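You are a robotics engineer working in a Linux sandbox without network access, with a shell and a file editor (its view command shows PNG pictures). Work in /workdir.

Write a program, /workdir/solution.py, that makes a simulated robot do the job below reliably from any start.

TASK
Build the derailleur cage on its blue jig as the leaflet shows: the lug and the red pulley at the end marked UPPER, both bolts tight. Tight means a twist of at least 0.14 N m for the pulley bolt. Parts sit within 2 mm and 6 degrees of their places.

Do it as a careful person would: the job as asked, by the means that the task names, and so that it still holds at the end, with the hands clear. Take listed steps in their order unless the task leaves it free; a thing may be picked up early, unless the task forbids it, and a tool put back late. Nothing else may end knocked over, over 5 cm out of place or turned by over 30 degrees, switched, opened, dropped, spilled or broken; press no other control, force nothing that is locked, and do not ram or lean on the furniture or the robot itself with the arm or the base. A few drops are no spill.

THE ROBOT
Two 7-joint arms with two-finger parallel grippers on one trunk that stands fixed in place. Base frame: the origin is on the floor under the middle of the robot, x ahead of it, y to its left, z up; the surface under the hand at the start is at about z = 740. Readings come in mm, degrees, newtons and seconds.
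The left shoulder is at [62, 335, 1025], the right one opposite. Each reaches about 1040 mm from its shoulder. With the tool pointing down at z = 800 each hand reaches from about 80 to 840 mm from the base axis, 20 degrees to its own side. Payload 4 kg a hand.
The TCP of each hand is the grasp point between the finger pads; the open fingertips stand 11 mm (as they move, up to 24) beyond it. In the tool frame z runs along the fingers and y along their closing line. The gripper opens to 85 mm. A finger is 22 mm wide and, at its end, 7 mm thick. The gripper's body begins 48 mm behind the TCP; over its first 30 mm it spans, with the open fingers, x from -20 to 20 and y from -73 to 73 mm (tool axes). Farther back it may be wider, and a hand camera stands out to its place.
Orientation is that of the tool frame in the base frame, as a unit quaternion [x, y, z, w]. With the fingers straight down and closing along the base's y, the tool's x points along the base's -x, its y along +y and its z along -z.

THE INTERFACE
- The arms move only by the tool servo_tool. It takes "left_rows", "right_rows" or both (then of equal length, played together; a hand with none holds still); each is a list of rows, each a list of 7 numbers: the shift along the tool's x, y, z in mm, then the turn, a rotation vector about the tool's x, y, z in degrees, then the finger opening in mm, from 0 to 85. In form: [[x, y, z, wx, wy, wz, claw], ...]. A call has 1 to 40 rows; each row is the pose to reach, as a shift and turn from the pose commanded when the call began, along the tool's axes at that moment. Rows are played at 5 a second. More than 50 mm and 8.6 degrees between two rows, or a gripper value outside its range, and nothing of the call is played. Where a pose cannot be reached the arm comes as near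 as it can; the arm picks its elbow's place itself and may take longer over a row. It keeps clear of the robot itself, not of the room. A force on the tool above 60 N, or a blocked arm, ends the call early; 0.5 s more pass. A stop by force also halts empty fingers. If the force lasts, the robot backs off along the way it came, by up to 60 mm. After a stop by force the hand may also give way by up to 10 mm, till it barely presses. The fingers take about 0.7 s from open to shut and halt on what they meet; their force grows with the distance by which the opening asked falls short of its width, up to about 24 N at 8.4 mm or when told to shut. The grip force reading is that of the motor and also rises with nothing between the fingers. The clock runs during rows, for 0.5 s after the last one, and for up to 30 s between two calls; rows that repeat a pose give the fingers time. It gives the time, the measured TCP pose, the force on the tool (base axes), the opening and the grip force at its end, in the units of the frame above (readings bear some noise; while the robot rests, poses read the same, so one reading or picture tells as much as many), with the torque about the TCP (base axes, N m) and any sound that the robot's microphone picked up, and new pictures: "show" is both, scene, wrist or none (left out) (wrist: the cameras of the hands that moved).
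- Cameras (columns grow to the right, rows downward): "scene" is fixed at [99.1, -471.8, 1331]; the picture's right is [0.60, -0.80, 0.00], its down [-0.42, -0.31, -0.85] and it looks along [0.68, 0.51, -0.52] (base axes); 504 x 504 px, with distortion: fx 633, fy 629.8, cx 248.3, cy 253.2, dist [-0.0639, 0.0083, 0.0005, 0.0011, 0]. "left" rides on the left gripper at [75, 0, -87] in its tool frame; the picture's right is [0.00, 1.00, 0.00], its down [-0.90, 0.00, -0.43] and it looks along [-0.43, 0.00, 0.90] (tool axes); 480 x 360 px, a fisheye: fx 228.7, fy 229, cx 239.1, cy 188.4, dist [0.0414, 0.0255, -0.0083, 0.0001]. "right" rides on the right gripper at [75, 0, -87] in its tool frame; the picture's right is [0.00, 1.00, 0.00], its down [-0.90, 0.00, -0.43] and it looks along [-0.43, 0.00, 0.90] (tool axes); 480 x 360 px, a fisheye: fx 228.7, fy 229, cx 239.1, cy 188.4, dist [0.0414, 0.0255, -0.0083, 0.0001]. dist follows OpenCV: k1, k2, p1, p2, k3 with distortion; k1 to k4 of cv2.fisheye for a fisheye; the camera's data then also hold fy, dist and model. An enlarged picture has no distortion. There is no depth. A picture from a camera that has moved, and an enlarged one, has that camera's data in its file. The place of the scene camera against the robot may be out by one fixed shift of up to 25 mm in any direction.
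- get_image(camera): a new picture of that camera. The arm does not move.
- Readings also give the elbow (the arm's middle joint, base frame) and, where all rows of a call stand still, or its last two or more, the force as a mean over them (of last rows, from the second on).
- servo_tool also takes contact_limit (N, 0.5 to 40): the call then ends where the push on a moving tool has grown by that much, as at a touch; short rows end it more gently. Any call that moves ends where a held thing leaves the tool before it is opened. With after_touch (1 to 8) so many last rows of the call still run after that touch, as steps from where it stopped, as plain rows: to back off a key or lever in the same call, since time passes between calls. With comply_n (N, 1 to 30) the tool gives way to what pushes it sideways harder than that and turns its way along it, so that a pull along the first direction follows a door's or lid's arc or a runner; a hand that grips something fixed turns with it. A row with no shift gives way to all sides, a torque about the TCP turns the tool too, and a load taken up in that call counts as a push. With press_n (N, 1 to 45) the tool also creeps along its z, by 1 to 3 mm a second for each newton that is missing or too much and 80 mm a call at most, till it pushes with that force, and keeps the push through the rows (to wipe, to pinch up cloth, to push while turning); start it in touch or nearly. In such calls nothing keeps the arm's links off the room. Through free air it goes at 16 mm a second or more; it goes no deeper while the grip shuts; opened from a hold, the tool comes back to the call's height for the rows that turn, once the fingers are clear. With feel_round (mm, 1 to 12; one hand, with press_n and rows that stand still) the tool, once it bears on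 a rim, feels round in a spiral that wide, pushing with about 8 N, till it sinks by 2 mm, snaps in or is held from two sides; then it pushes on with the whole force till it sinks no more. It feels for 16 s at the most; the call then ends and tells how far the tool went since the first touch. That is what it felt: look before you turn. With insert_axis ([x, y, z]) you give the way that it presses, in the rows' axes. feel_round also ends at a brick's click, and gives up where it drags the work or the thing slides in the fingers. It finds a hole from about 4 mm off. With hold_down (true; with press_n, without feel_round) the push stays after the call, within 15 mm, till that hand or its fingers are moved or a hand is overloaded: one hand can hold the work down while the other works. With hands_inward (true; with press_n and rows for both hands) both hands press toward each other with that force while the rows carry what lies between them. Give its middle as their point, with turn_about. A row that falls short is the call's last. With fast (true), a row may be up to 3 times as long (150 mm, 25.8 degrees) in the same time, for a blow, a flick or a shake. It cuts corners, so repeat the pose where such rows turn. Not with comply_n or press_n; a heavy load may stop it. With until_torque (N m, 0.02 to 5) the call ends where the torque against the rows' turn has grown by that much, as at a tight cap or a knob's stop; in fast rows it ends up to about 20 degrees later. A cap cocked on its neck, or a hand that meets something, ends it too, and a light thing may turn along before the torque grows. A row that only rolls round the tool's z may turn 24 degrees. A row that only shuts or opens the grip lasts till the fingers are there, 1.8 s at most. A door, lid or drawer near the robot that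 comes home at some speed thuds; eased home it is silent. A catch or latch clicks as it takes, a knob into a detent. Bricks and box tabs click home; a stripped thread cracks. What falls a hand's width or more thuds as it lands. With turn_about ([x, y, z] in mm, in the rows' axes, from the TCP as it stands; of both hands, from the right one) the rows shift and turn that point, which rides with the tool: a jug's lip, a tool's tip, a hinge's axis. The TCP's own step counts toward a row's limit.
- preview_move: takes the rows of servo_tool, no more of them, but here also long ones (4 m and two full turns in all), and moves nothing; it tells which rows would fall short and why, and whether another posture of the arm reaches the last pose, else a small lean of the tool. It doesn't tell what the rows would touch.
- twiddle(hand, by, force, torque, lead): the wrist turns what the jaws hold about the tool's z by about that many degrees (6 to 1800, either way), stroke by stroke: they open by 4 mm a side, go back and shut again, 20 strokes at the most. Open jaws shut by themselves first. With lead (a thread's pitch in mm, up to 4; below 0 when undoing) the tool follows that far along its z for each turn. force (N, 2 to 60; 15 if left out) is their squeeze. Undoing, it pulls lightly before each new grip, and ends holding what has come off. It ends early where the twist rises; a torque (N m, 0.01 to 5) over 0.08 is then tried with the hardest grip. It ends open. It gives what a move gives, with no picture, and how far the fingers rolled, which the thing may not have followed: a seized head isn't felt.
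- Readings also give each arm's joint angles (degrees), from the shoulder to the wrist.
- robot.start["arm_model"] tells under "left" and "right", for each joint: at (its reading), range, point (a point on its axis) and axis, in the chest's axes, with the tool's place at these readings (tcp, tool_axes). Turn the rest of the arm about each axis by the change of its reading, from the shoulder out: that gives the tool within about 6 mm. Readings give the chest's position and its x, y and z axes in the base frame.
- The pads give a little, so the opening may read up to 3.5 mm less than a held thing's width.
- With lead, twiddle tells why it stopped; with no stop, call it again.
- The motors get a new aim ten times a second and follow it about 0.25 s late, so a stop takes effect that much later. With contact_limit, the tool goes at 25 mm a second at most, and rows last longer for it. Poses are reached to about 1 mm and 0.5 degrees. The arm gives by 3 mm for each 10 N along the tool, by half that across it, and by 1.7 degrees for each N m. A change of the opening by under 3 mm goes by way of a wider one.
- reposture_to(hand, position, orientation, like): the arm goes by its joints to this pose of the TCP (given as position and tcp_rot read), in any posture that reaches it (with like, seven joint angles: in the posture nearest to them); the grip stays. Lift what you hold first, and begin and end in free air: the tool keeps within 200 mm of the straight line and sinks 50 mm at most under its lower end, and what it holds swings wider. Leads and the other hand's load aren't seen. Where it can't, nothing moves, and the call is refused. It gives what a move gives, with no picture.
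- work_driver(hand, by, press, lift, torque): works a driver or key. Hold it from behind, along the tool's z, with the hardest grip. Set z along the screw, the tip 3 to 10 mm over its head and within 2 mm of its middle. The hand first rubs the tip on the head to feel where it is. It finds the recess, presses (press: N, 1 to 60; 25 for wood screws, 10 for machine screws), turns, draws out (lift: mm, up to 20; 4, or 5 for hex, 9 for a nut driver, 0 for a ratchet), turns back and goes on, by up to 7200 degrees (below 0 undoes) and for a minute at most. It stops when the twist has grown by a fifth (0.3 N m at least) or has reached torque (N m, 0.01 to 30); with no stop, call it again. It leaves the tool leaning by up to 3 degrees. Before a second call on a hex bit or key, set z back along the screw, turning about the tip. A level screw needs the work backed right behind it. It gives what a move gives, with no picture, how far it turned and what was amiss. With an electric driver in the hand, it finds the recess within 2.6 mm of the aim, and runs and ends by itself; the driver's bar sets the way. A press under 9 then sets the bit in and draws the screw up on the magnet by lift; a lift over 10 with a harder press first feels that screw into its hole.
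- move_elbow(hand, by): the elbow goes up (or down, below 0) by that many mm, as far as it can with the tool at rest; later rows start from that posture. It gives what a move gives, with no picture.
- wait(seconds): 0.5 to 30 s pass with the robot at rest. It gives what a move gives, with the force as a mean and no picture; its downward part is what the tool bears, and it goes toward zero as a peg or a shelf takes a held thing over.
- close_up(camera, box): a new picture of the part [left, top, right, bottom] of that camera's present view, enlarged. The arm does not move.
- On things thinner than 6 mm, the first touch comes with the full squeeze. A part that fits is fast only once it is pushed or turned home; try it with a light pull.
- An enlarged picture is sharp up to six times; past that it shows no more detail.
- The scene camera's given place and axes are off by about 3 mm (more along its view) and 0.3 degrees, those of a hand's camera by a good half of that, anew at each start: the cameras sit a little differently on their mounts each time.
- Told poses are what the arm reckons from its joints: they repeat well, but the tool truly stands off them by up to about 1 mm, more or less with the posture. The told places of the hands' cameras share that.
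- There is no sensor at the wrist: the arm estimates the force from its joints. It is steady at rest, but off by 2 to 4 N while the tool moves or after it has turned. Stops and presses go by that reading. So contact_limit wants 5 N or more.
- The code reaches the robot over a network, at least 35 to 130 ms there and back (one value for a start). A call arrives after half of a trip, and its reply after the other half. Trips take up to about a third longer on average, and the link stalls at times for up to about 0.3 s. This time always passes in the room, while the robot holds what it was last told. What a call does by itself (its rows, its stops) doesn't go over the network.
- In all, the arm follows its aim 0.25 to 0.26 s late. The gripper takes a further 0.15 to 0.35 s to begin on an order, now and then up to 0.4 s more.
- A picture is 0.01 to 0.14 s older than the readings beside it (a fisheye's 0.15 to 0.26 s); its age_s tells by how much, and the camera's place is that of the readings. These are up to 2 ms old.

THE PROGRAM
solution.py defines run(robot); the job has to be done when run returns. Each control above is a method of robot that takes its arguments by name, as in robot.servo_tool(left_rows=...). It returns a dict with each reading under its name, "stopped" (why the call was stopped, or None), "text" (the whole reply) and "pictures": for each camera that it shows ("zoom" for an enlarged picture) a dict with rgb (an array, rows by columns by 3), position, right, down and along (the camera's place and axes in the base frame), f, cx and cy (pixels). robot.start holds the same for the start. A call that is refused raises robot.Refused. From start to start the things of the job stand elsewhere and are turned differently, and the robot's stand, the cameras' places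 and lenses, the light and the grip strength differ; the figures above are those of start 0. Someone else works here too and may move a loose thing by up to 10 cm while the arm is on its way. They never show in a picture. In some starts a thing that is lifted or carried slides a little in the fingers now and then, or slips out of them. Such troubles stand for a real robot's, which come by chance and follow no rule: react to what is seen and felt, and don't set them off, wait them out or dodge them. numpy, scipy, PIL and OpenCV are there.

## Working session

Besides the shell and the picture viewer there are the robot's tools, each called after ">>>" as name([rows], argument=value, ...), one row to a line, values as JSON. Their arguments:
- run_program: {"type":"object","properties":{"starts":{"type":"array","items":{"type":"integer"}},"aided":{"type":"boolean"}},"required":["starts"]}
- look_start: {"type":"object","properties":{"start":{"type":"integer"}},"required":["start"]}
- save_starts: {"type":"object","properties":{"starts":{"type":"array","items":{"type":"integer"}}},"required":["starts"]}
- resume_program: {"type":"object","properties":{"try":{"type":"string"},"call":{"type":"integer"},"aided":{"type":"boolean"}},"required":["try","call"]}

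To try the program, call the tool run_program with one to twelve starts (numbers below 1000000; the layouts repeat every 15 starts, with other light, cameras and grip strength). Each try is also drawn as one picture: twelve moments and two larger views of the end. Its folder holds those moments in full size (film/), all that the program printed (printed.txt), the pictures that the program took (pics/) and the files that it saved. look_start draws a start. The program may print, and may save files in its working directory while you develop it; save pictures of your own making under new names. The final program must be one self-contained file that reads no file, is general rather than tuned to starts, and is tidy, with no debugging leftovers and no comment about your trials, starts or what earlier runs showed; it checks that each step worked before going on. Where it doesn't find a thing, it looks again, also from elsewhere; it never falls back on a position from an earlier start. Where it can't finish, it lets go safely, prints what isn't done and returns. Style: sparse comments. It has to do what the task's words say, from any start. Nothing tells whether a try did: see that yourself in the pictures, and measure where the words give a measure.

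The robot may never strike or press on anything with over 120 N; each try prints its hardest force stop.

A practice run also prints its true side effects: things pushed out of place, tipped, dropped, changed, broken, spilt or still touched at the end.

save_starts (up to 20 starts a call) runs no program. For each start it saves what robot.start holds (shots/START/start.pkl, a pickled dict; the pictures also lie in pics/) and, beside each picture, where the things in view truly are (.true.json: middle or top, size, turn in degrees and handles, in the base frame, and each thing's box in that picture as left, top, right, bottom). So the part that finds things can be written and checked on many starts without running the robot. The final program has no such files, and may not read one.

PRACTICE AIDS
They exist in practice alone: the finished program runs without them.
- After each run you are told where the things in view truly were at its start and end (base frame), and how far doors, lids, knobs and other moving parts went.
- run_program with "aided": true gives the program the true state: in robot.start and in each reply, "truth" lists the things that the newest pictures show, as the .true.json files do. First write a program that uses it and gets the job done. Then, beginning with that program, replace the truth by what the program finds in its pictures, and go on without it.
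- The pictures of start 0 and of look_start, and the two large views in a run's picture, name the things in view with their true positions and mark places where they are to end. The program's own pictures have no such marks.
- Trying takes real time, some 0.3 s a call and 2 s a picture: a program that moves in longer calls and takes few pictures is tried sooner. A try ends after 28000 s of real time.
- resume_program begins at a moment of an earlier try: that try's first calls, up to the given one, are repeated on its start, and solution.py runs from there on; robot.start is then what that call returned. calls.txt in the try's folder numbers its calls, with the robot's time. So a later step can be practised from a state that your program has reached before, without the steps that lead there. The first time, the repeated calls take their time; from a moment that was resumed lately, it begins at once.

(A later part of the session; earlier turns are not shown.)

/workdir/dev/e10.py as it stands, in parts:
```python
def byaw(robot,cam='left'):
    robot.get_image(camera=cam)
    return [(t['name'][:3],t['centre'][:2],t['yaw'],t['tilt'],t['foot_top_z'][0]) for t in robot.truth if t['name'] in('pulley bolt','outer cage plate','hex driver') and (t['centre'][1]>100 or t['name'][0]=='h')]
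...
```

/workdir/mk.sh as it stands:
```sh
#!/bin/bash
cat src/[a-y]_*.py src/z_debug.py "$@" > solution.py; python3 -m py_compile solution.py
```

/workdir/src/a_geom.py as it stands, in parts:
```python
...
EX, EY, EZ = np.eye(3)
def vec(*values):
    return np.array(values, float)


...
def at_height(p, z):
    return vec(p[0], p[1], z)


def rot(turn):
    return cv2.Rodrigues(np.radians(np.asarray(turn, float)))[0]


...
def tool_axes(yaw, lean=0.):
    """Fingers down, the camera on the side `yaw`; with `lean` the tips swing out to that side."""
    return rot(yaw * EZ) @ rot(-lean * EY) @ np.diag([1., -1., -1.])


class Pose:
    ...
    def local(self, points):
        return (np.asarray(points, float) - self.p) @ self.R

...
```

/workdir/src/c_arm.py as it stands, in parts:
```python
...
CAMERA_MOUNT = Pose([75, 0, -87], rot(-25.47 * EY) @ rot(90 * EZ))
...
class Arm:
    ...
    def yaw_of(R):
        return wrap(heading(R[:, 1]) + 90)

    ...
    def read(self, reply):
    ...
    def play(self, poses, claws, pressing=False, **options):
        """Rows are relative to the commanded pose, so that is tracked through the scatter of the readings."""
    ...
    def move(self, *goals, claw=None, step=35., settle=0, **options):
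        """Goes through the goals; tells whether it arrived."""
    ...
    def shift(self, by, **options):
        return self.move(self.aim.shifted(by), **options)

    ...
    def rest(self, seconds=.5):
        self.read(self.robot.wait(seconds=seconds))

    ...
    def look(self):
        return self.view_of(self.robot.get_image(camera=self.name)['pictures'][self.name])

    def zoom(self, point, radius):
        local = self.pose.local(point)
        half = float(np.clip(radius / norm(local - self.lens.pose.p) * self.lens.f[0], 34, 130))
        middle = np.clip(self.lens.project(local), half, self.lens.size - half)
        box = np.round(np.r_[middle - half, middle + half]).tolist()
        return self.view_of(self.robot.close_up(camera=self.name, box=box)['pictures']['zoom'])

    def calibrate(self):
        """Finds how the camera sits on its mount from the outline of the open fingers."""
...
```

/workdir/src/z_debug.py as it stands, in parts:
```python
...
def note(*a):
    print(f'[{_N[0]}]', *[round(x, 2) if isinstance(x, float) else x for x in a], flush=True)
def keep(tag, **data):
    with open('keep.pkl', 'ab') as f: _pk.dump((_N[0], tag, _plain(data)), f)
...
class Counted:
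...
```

```bash
cd /workdir && cat runs/020_start10/printed.txt | tr -d "'," | sed 's/\.0\b//g;s/  */ /g'
```

```text
[7] 25.2 [(out [641 135] -91 0 774) (pul [639 176] -49 0 779) (hex [717 -103] -85 2 748)]
[9] 25.2 [(out [641 135] -91 0 774) (pul [639 176] -49 0 779) (hex [717 -102] -85 2 813)]
[12] head [639.45 176.56 794.5 ] 0.37
[14] [ 33.7 53.5 -15.3 58.1 14.7 42.9 -3.7] [(out [641 135] -91 0 774) (pul [639 176] -49 0 779) (hex [639 177] -60 1 797)]
[15] bit [1.62 1.81 5.09] guess [ 0.26 -0.34 5.09] 0.82 [-0. 0. 1.]
[17] bit [0.56 2.9 2.78] guess [-0.05 -0.36 2.78] 0.93 [-0.02 0. 1. ]
[18] servo_tool stopped in row 8 (right hand): touch
[18] [-0.9 0.4 3.8]
[19] bit [ 0.18 -0.18 0.94] guess [0.67 2.95 0.94] 0.88 [-0.01 0. 1. ]
[20] bit [ 0.29 -0.07 0.94] guess [0.67 2.95 0.94] 0.88 [-0.01 0. 1. ]
[22] 50 [0.04 0.25 0.83] [-0.1 -0.2 7.2] (out [641 134] -91 0 774) (pul [639 176] -49 0 779) (hex [638 175] -55 1 793)
[23] bit [ 0.39 -0.03 0.83] guess [0.04 0.25 0.83] 0.9 [-0.01 -0. 1. ]
[25] 55 [ 0.48 -0.13 0.83] [-0.8 -1.3 6.7] (out [641 134] -91 0 774) (pul [639 176] -49 0 779) (hex [638 175] -50 1 793)
[26] bit [0.51 0.05 0.83] guess [ 0.48 -0.13 0.83] 0.88 [-0.01 0. 1. ]
[28] 60 [0.37 0.08 0.74] [ 0. -0.4 6.8] (out [641 134] -91 0 774) (pul [639 176] -49 0 779) (hex [638 175] -45 2 793)
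[29] bit [0.64 0.01 0.74] guess [0.37 0.08 0.74] 0.75 [-0.02 -0. 1. ]
[31] 65 [0.59 0.33 0.83] [ 0.1 -1.3 7.9] (out [641 134] -91 0 774) (pul [639 176] -49 0 779) (hex [638 175] -40 1 793)
[32] bit [0.79 0.05 0.83] guess [0.59 0.33 0.83] 0.88 [-0.01 -0. 1. ]
[34] 70 [0.77 0.28 0.74] [-0.8 -0.6 7.3] (out [641 134] -91 0 774) (pul [639 176] -49 0 779) (hex [638 175] -35 2 793)
[35] bit [0.75 0.1 0.74] guess [0.77 0.28 0.74] 0.88 [-0.02 -0. 1. ]
[37] 75 [ 0.84 -0.13 0.14] [-0.8 -0.4 6. ] (out [641 134] -91 0 774) (pul [639 176] -50 0 779) (hex [638 174] -30 2 792)
[38] bit [ 0.81 -0.6 0.14] guess [ 0.84 -0.13 0.14] 0.7 [-0.01 -0. 1. ]
[40] 80 [ 0.38 -0.38 -1.18] [ 0.1 -1.3 5.8] (out [641 134] -91 0 774) (pul [639 176] -49 0 779) (hex [638 175] -25 1 791)
[41] bit [ 0.81 -1.84 -1.18] guess [ 0.38 -0.38 -1.18] 0.95 [-0.01 -0. 1. ]
[43] 85 [ 0.88 -1.33 -1.09] [ 0.1 -1.1 6.9] (out [641 135] -91 0 774) (pul [639 176] -49 0 779) (hex [638 175] -20 1 791)
[44] bit [ 0.8 -1.51 -1.09] guess [ 0.88 -1.33 -1.09] 0.95 [-0.01 -0. 1. ]
[46] 90 [ 0.8 -1.4 -1.18] [ 2.5 -0.7 6.6] (out [641 135] -91 0 774) (pul [639 177] -49 0 779) (hex [639 175] -15 1 791)
[47] bit [ 0.73 -1.41 -1.18] guess [ 0.8 -1.4 -1.18] 0.93 [-0. -0. 1.]
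[49] 95 [ 0.77 -1.33 -1.19] [-1.5 -1.2 6.8] (out [641 135] -91 0 774) (pul [639 176] -49 0 779) (hex [639 175] -10 1 791)
[50] bit [ 0.62 -1.44 -1.19] guess [ 0.77 -1.33 -1.19] 0.93 [0. 0. 1.]
[52] 100 [ 0.07 -1.43 -1.19] [-1. -0.5 6.9] (out [641 135] -90 0 774) (pul [638 176] -47 0 779) (hex [638 175] -5 1 791)
[53] bit [-0.08 -1.66 -1.19] guess [ 0.07 -1.43 -1.19] 0.9 [0.01 0. 1. ]
[55] 105 [-1.4 -1.14 -1.18] [-0.2 -2.5 7.6] (out [641 135] -88 0 774) (pul [637 177] -43 1 779) (hex [637 175] 0 1 791)
[56] bit [-1.14 -1.53 -1.18] guess [-1.4 -1.14 -1.18] 0.9 [-0.01 0. 1. ]
[58] 110 [-1.19 -1.7 -0.98] [ 0.2 -0.2 8.3] (out [641 135] -88 0 774) (pul [637 177] -39 1 779) (hex [637 175] 3 1 791)
[59] bit [-1.41 -1.34 -0.98] guess [-1.19 -1.7 -0.98] 0.9 [-0. 0. 1.]
[60] servo_tool right hand out of reach approached as far as the arm can: row 1 (row 1: joint 4 at its end (1 is at the shoulder); short by 4 mm and 6 degrees)
[61] 115 [-1.5 -1.15 -1.15] [ 1.1 -0.4 7.3] (out [641 135] -88 0 774) (pul [637 177] -38 1 779) (hex [637 175] 4 2 791)
[62] servo_tool right hand out of reach approached as far as the arm can: row 3 (row 3: joint 4 at its end (1 is at the shoulder); short by 3 mm and 2 degrees)
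[63] [-1.29 -0.85 -1.12] [-0.5 -0.5 5.7] [(out [641 135] -88 0 774) (pul [637 177] -36 1 779) (hex [636 175] 6 2 791)]
[64] servo_tool right hand out of reach approached as far as the arm can: row 1 (row 1: joint 4 at its end (1 is at the shoulder); short by 4 mm and 1 degrees)
[65] 110 110.32 [-1.42 -0.82 -1.11] [-1.5 1.1 6.3] -0.27 25.2 (out [641 135] -88 0 774) (pul [637 177] -37 1 779) (hex [636 174] 5 2 791)
[67] 105 105.75 [-1.14 -0.8 -1.13] [-0.9 -0.3 5.1] -0.09 25.2 (out [641 135] -89 0 774) (pul [637 177] -38 0 779) (hex [636 175] 1 2 791)
[69] 100 100.32 [-1.25 -0.89 -1.14] [ 0.2 -0.6 7. ] -0.05 25.2 (out [641 135] -89 0 774) (pul [637 177] -38 0 779) (hex [636 175] -5 2 791)
[71] 95 95.23 [-1.35 -0.82 -1.11] [-1.2 -0.8 6.5] -0.1 25.2 (out [641 135] -89 0 774) (pul [637 177] -38 0 779) (hex [636 175] -10 2 791)
[73] 90 90.4 [-1.31 -1.36 -1.22] [-0.8 -1.2 6.5] -0.06 25.2 (out [641 135] -89 0 774) (pul [637 177] -38 0 779) (hex [636 175] -15 2 791)
[75] 85 85.7 [-1.12 -1.34 -1.22] [-0.6 -0.3 7. ] -0.04 25.2 (out [641 135] -89 0 774) (pul [637 177] -38 0 779) (hex [636 175] -19 2 791)
[77] 80 80.58 [-0.41 -1.53 -1.29] [ 0.4 -0.7 5.2] 0.09 25.2 (out [641 135] -90 0 774) (pul [638 177] -43 1 779) (hex [636 175] -24 2 791)
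[79] 75 75.86 [-0.3 -1.43 -1.21] [0.8 0.1 6.7] 0.06 25.2 (out [641 135] -90 0 774) (pul [638 177] -47 1 779) (hex [637 175] -29 2 791)
[81] 70 70.8 [ 0.08 -1.44 -1.2 ] [ 0.5 -0.8 6.1] 0.11 25.2 (out [641 135] -91 0 774) (pul [638 177] -52 1 779) (hex [637 175] -34 2 791)
[83] 65 65.88 [ 0.36 -1.27 -0.99] [0.7 0.1 4.5] 0.06 25.2 (out [641 135] -92 1 774) (pul [639 176] -57 1 779) (hex [637 175] -39 2 791)
[85] 60 59.8 [ 0.76 -1.35 -1.09] [ 0.4 -0.6 8.2] 0.12 25.2 (out [641 135] -92 0 774) (pul [639 176] -62 0 779) (hex [639 176] -45 0 791)
[86] bit [ 1.39 -1.3 -1.09] guess [ 0.76 -1.35 -1.09] 0.8 [-0.01 -0. 1. ]
[88] [-0.3 -3. 6.5] [(out [641 135] -91 0 774) (pul [639 177] -61 0 779) (hex [638 176] -40 0 791)]
[90] [ 1.5 -2.6 5. ] [(out [641 135] -89 0 774) (pul [637 177] -59 0 779) (hex [637 176] -39 0 791)]
[91] bit [-0.73 -1.64 -1.39] guess [-1.02 -1.14 -1.39] 0.78 [ 0. -0. 1.]
 
```

```bash
cd /workdir && cat >> src/z_debug.py <<'EOF'
def quiet(): print(' '*2100)
EOF
cat > dev/e11.py <<'EOF'
def run(robot):
    robot=Counted(robot)
    R=Arm(robot,'right');R.claw=16
    c=vec(500,-60,740);tip=vec(-11,0,24.4);yaw=30
    def at(h):T=tool_axes(yaw,10);return Pose(c+h*EZ-T@tip,T)
    def say(t):note(t,'aim',R.aim(tip)[2]-740,'is',R.pose(tip)[2]-740,'F',R.force[2])
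    R.move(Pose([560,40,900],tool_axes(30)),at(100),at(6),claw=0,settle=2);say('air')
    R.move(at(-5),step=1,contact_limit=7,pressing=True);say('touch')
    R.rest(1);say('rest')
    for h in (-2,-3.5,-5,-3.5,-2):
        R.move(at(h),pressing=True,settle=1);say(h)
        R.rest(2);say('rest')
    for k in range(8):
        yaw+=5;R.move(at(-2),pressing=True,settle=1);say(yaw)
    R.move(at(3),step=1,settle=1,pressing=True);say('up')
    R.rest(2);say('rest')
    R.move(at(8),step=.5,settle=1,pressing=True);say('up')
    R.move(at(1),step=5,settle=1);say('near')
    R.play([at(1)]*8,[0]*8,press_n=6,insert_axis=list(-R.aim.R[2]));say('press_n')
    R.rest(1);say('rest')
    R.shift(5*EZ,pressing=True);say('up')
    quiet()
EOF
./mk.sh dev/e11.py
```

```text
(no output)
```

>>> resume_program(try="016_start10", call=385)

```text
start 10: the program ran to its end; ended at 677 s after 31 calls; force stops 0; side effects: none; picture: runs/021_start10/film.png
truly, at the start (base frame, mm): outer cage plate middle [601.0, 314.0, 767.0], turned -90.0 degrees; inner cage plate middle [698.0, 314.0, 761.0], turned -87.0 degrees; upper pulley middle [658.0, -15.0, 762.0], turned -90.0 degrees; pulley bush middle [610.0, -15.0, 762.0], turned -90.0 degrees; dust shield middle [576.0, 2.0, 761.0], turned -90.0 degrees; dust shield middle [576.0, -74.0, 761.0], turned -90.0 degrees; lower pulley middle [658.0, -93.0, 762.0], turned -90.0 degrees; pulley bush middle [610.0, -95.0, 762.0], turned -90.0 degrees; dust shield middle [576.0, -36.0, 761.0], turned -90.0 degrees; dust shield middle [576.0, -112.0, 761.0], turned -89.0 degrees; pulley bolt middle [740.0, 66.0, 747.0], turned -81.0 degrees; pulley bolt middle [759.0, -34.0, 747.0], turned -26.0 degrees; nineteen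 tooth sprocket middle [578.0, -256.0, 788.0], turned 90.0 degrees; hex driver middle [718.0, -103.0, 815.0], turned -90.0 degrees; seventeen tooth sprocket middle [633.0, -256.0, 784.0], turned 90.0 degrees; twenty-five tooth sprocket middle [687.0, -257.0, 801.0], turned 90.0 degrees
truly, at the end (base frame, mm): outer cage plate middle [641.0, 135.0, 781.0], turned -91.0 degrees; inner cage plate middle [638.0, 130.0, 787.0], turned -91.0 degrees; upper pulley middle [639.0, 177.0, 781.0], turned -91.0 degrees; lower pulley middle [638.0, 84.0, 780.0], turned -57.0 degrees; dust shield middle [635.0, 100.0, 778.0], turned -39.0 degrees; pulley bolt middle [639.0, 176.0, 787.0], turned -49.0 degrees; pulley bolt middle [638.0, 84.0, 787.0], turned 19.0 degrees; nineteen tooth sprocket middle [578.0, -256.0, 788.0], turned 90.0 degrees; hex driver middle [717.0, -103.0, 816.0], turned -85.0 degrees; seventeen tooth sprocket middle [633.0, -256.0, 784.0], turned 90.0 degrees; twenty-five tooth sprocket middle [687.0, -257.0, 801.0], turned 90.0 degrees; twenty-one tooth sprocket middle [633.0, -372.0, 793.0], turned 90.0 degrees; twenty-three tooth sprocket middle [688.0, -372.0, 797.0], turned 90.0 degrees; leaflet middle [886.0, 219.0, 873.0], turned -96.0 degrees
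F 4.3
[20] 50 aim -2.0 is -0.19 F 3.6
[21] 55 aim -2.0 is -0.14 F 4.0
[22] 60 aim -2.0 is -0.22 F 5.8
[23] 65 aim -2.0 is -0.26 F 4.4
[24] 70 aim -2.0 is -0.15 F 5.1
[25] up aim 3.0 is 2.85 F 0.1
[26] rest aim 3.0 is 2.75 F -0.2
[27] up aim 8.0 is 7.05 F -0.5
[28] near aim 0.69 is 0.25 F -0.2
[29] press_n aim -0.25 is -0.25 F 6.0
[30] rest aim -0.25 is -0.25 F 5.9
[31] up aim 4.75 is 0.55 F -1.8
```

```bash
cd /workdir && cat runs/021_start10/printed.txt | sed 's/  */ /g'
```

```text
[4] air aim 5.57 is 5.24 F 0.2
[5] servo_tool stopped in row 11 (right hand): touch
[5] touch aim 0.07 is 0.05 F -1.7
[6] rest aim 0.07 is 0.04 F -1.1
[7] -2 aim -2.0 is -0.06 F 3.4
[8] rest aim -2.0 is -0.06 F 3.6
[9] -3.5 aim -3.5 is -0.06 F 7.5
[10] rest aim -3.5 is -0.06 F 7.4
[11] -5 aim -5.0 is -0.06 F 9.1
[12] rest aim -5.0 is -0.06 F 8.8
[13] -3.5 aim -3.5 is -0.06 F 7.0
[14] rest aim -3.5 is -0.06 F 7.4
[15] -2 aim -2.0 is -0.06 F 4.0
[16] rest aim -2.0 is -0.06 F 3.9
[17] 35 aim -2.0 is 0.06 F 4.5
[18] 40 aim -2.0 is -0.06 F 5.2
[19] 45 aim -2.0 is -0.14 F 4.3
[20] 50 aim -2.0 is -0.19 F 3.6
[21] 55 aim -2.0 is -0.14 F 4.0
[22] 60 aim -2.0 is -0.22 F 5.8
[23] 65 aim -2.0 is -0.26 F 4.4
[24] 70 aim -2.0 is -0.15 F 5.1
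[25] up aim 3.0 is 2.85 F 0.1
[26] rest aim 3.0 is 2.75 F -0.2
[27] up aim 8.0 is 7.05 F -0.5
[28] near aim 0.69 is 0.25 F -0.2
[29] press_n aim -0.25 is -0.25 F 6.0
[30] rest aim -0.25 is -0.25 F 5.9
[31] up aim 4.75 is 0.55 F -1.8
 
```

```bash
cd /workdir && grep -n "" runs/020_start10/calls.txt | sed -n '424,432p'; python3 - <<'EOF'
s=open('dev/e10.py').read()
a=s.index("def run(robot)")
s=s[:a]+"""def run(robot):
    robot=Counted(robot)
    R=Arm(robot,'right');R.claw=0
    c=vec(639.4,176,792);tip=R.pose.local(c);P=R.pose
    def at(a,h=0):T=rot(a*EZ)@P.R;return Pose(c+h*EZ-T@tip,T)
    note(byaw(robot));y0=R.yaw
    R.play([at(-a) for a in np.arange(2,41,2)],[0]*20,pressing=True,until_torque=.25);a=R.yaw-y0;note(a,R.yaw_of(R.pose.R)-y0,R.torque,*byaw(robot))
    while a>-80:
        a-=6
        R.move(at(a,-1),pressing=True,settle=1);note(a,R.yaw_of(R.pose.R)-y0,R.pose(tip)-c,R.force,R.torque[2],R.opening,R.reply['right_grasp_force'],*byaw(robot))
    a+=12;R.move(at(a,-1),pressing=True,settle=1);note(R.force,byaw(robot))
    R.move(at(a,7),step=1,settle=1);note(R.pose(tip)-c,R.force,byaw(robot))
    quiet()
"""
open('dev/e12.py','w').write(s)
EOF
./mk.sh dev/e12.py
```

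```text
424:424 659.1 s servo_tool
425:425 659.2 s get_image
426:426 659.2 s close_up
427:427 660.2 s servo_tool
428:428 660.3 s get_image
429:429 660.4 s close_up
430:430 661.4 s servo_tool
431:431 661.4 s get_image
432:432 661.5 s close_up
```

>>> resume_program(try="020_start10", call=428, aided=true)

```text
start 10: the program ran to its end; ended at 680 s after 31 calls; force stops 0; side effects: cg driver is still touched; picture: runs/022_start10/film.png
truly, at the start (base frame, mm): outer cage plate middle [601.0, 314.0, 767.0], turned -90.0 degrees; inner cage plate middle [698.0, 314.0, 761.0], turned -87.0 degrees; upper pulley middle [658.0, -15.0, 762.0], turned -90.0 degrees; pulley bush middle [610.0, -15.0, 762.0], turned -90.0 degrees; dust shield middle [576.0, 2.0, 761.0], turned -90.0 degrees; dust shield middle [576.0, -74.0, 761.0], turned -90.0 degrees; lower pulley middle [658.0, -93.0, 762.0], turned -90.0 degrees; pulley bush middle [610.0, -95.0, 762.0], turned -90.0 degrees; dust shield middle [576.0, -36.0, 761.0], turned -90.0 degrees; dust shield middle [576.0, -112.0, 761.0], turned -89.0 degrees; pulley bolt middle [740.0, 66.0, 747.0], turned -81.0 degrees; pulley bolt middle [759.0, -34.0, 747.0], turned -26.0 degrees; nineteen tooth sprocket middle [578.0, -256.0, 788.0], turned 90.0 degrees; hex driver middle [718.0, -103.0, 815.0], turned -90.0 degrees; seventeen tooth sprocket middle [633.0, -256.0, 784.0], turned 90.0 degrees; twenty-five tooth sprocket middle [687.0, -257.0, 801.0], turned 90.0 degrees
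truly, at the end (base frame, mm): outer cage plate middle [641.0, 135.0, 781.0], turned -91.0 degrees; inner cage plate middle [638.0, 130.0, 787.0], turned -91.0 degrees; upper pulley middle [639.0, 177.0, 781.0], turned -92.0 degrees; lower pulley middle [637.0, 84.0, 780.0], turned -58.0 degrees; dust shield middle [634.0, 100.0, 778.0], turned -39.0 degrees; pulley bolt middle [639.0, 176.0, 787.0], turned -61.0 degrees; pulley bolt middle [637.0, 84.0, 787.0], turned 18.0 degrees; hex driver middle [643.0, 178.0, 866.0], turned -36.0 degrees; leaflet middle [886.0, 219.0, 873.0], turned -96.0 degrees; twenty-five tooth sprocket middle [687.0, -257.0, 801.0], turned 90.0 degrees; seventeen tooth sprocket middle [633.0, -256.0, 784.0], turned 90.0 degrees; nineteen tooth sprocket middle [578.0, -256.0, 788.0], turned 90.0 degrees
) ('pul', [641.0, 177.0], -64.0, 2, 779.0) ('hex', [643.0, 177.0], -48.0, 2, 791.0)
[29] [-3.2 -2.3  3.6] [('out', [641.0, 135.0], -92.0, 0, 774.0), ('pul', [639.0, 177.0], -62.0, 0, 779.0), ('hex', [642.0, 177.0], -36.0, 2, 791.0)]
[31] [0.22 0.32 6.48] [-1.2 -0.7 -0.2] [('out', [641.0, 135.0], -91.0, 0, 774.0), ('pul', [639.0, 176.0], -61.0, 0, 779.0), ('hex', [643.0, 178.0], -36.0, 2, 798.0)]
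```

```bash
cd /workdir && cat runs/022_start10/printed.txt | tr -d "'," | sed 's/\.0\b//g;s/  */ /g'
```

```text
[3] [(out [641 135] -90 0 774) (pul [638 177] -49 0 779) (hex [638 175] -20 1 791)]
[4] servo_tool stopped in row 11 (right hand): the torque grew by the amount asked; the commanded pose is now the measured one
[5] -19.91 -19.91 [ 0.23 -0.25 0.08] (out [641 135] -92 1 774) (pul [639 176] -57 1 779) (hex [638 176] -40 1 791)
[7] -25.91 -25.65 [1.82 0.25 0.22] [ 1. -0.2 2.3] 0.18 25.2 33 (out [641 135] -92 1 774) (pul [640 176] -62 1 779) (hex [639 176] -46 1 791)
[9] -31.91 -31.3 [2.32 0.26 0.23] [ 1.7 -0.8 1.5] 0.45 25.2 33.1 (out [641 135] -93 1 774) (pul [640 176] -65 1 779) (hex [639 176] -49 1 791)
[11] -37.91 -37.13 [ 2.02 -0.37 0.13] [ 1.7 -2.8 3. ] 0.4 25.5 32.9 (out [641 135] -93 0 774) (pul [640 176] -64 0 779) (hex [640 176] -48 0 791)
[13] -43.91 -43.47 [ 1.62 -0.77 0.12] [ 0. -3.7 1.1] 0.36 25.9 32.4 (out [641 135] -93 0 774) (pul [640 176] -64 0 779) (hex [640 177] -48 0 791)
[15] -49.91 -49.58 [ 0.93 -0.91 0.11] [ 0.4 -2.2 2. ] 0.26 25.5 32.7 (out [641 135] -93 0 774) (pul [640 176] -64 1 779) (hex [641 178] -47 1 791)
[17] -55.91 -55.64 [ 0.74 -1.14 0.2 ] [-0.6 -4.3 1. ] 0.39 25.2 33.1 (out [641 135] -93 1 774) (pul [640 177] -64 1 779) (hex [641 178] -48 1 791)
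[19] -61.91 -61.17 [ 1.33 -0.95 0.22] [ 1. -2.2 1.6] 0.46 25.2 33.2 (out [641 135] -93 0 774) (pul [641 177] -65 1 779) (hex [641 177] -49 1 791)
[21] -67.91 -67.08 [ 0.3 -1.03 0.1 ] [-0.9 -3.6 3.5] 0.48 25.5 32.8 (out [641 135] -93 0 774) (pul [640 177] -65 0 779) (hex [640 177] -49 0 792)
[23] -73.91 -73.3 [ 0.81 -0.45 0.1 ] [-1. -3.5 2.2] 0.53 25.9 32.8 (out [641 135] -93 1 774) (pul [641 177] -65 1 779) (hex [642 177] -48 1 791)
[25] -79.91 -79.63 [-0.23 -0.84 0.5 ] [-0.7 -2.8 1.1] 0.26 25.5 33 (out [641 135] -93 1 774) (pul [641 177] -64 1 779) (hex [642 177] -48 1 791)
[27] -85.91 -85.52 [ 0.22 -0.86 0.51] [ 1. -4.6 0.9] 0.52 25.2 32.3 (out [641 135] -93 1 773) (pul [641 177] -64 2 779) (hex [643 177] -48 2 791)
[29] [-3.2 -2.3 3.6] [(out [641 135] -92 0 774) (pul [639 177] -62 0 779) (hex [642 177] -36 2 791)]
[31] [0.22 0.32 6.48] [-1.2 -0.7 -0.2] [(out [641 135] -91 0 774) (pul [639 176] -61 0 779) (hex [643 178] -36 2 798)]
 
```

```bash
cd /workdir && cat > dev/e13.py <<'EOF'
def run(robot):
    robot=Counted(robot)
    L=Arm(robot,'left');R=Arm(robot,'right')
    L.calibrate();R.calibrate()
    T={}
    def tr():
        for t in robot.truth:T[(t['name'],round(t['centre'][0]/4),round(t['centre'][1]/4))]=t
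    tr();n0=len(T)
    for A in (L,R):
        A.move(Pose([480,230*A.side,1010],tool_axes(0,22)),settle=2);keep('over',views=[A.look()]);tr()
    o=[t for t in T.values() if t['name']=='outer cage plate'][0]['centre']
    J=vec(round((o[0]+29-580)/50)*50+580,round((o[1]-184+70)/50)*50-70,750)
    def park(A):A.move(Pose([400,360*A.side,1000],tool_axes(0)))
    def survey(A,c,xs,ys):
        Rr=tool_axes(0,25);A.move(Pose(J+[*c,290]-Rr@CAMERA_MOUNT.p,Rr),settle=2)
        keep('survey',views=[A.look()]+[A.zoom(J+[x,y,0],85) for x in xs for y in ys]);robot.get_image(camera=A.name);tr();note(A.joints)
    park(R);survey(L,(20,130),(-30,120),(0,150,290));park(L)
    survey(R,(40,-150),(-30,120),(-270,-140,0))
    for t in list(T.values()):
        c=vec(*t['centre'])
        if t['name'] in('pulley bolt','pulley bush','dust shield','inner cage plate') and (c[2]<759) and c[0]<J[0]+140:
            A=L if c[1]>J[1]+60 else R
            if A is L:park(R)
            Rr=tool_axes(0,25);vs=[]
            for dy in (50,0) if c[1]>J[1]-170 or c[0]<J[0]-30 else (130,90):
                g=Pose(c+[-25,dy,65],Rr)
                A.move(*([Pose(at_height(A.aim.p,930),A.aim.R),Pose(at_height(g.p,930),Rr)] if not vs else []),g,settle=2,claw=40,contact_limit=None if 0 else 30) if 0 else A.move(*([Pose(at_height(A.aim.p,930),A.aim.R),Pose(at_height(g.p,930),Rr)] if not vs else []),g,settle=2,claw=40)
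                vs.append(A.zoom(c,75 if 'plate' in t['name'] else 22))
            keep('near',views=vs,truth=t);A.move(Pose(at_height(A.aim.p,930),A.aim.R))
            if A is L:park(L)
    keep('truth',things=list(T.values()),J=J)
    if J[0]==580:
        for yaw,lean in ((20,10),(20,35),(20,50),(60,50),(-20,50),(-20,30),(60,30),(20,0),(100,-40),(170,-40),(170,0),(20,0)):
            R.move(Pose([560,-150,950],tool_axes(yaw,lean)));note(yaw,lean,R.joints,R.elbow)
    quiet()
EOF
python3 - <<'EOF'
s=open('/workdir/src/z_debug.py').read().replace("def quiet(): print(' '*2100)","def quiet(): print('.'+' '*2100+'.')")
open('/workdir/src/z_debug.py','w').write(s)
EOF
./mk.sh dev/e13.py
```

```text
(no output)
```

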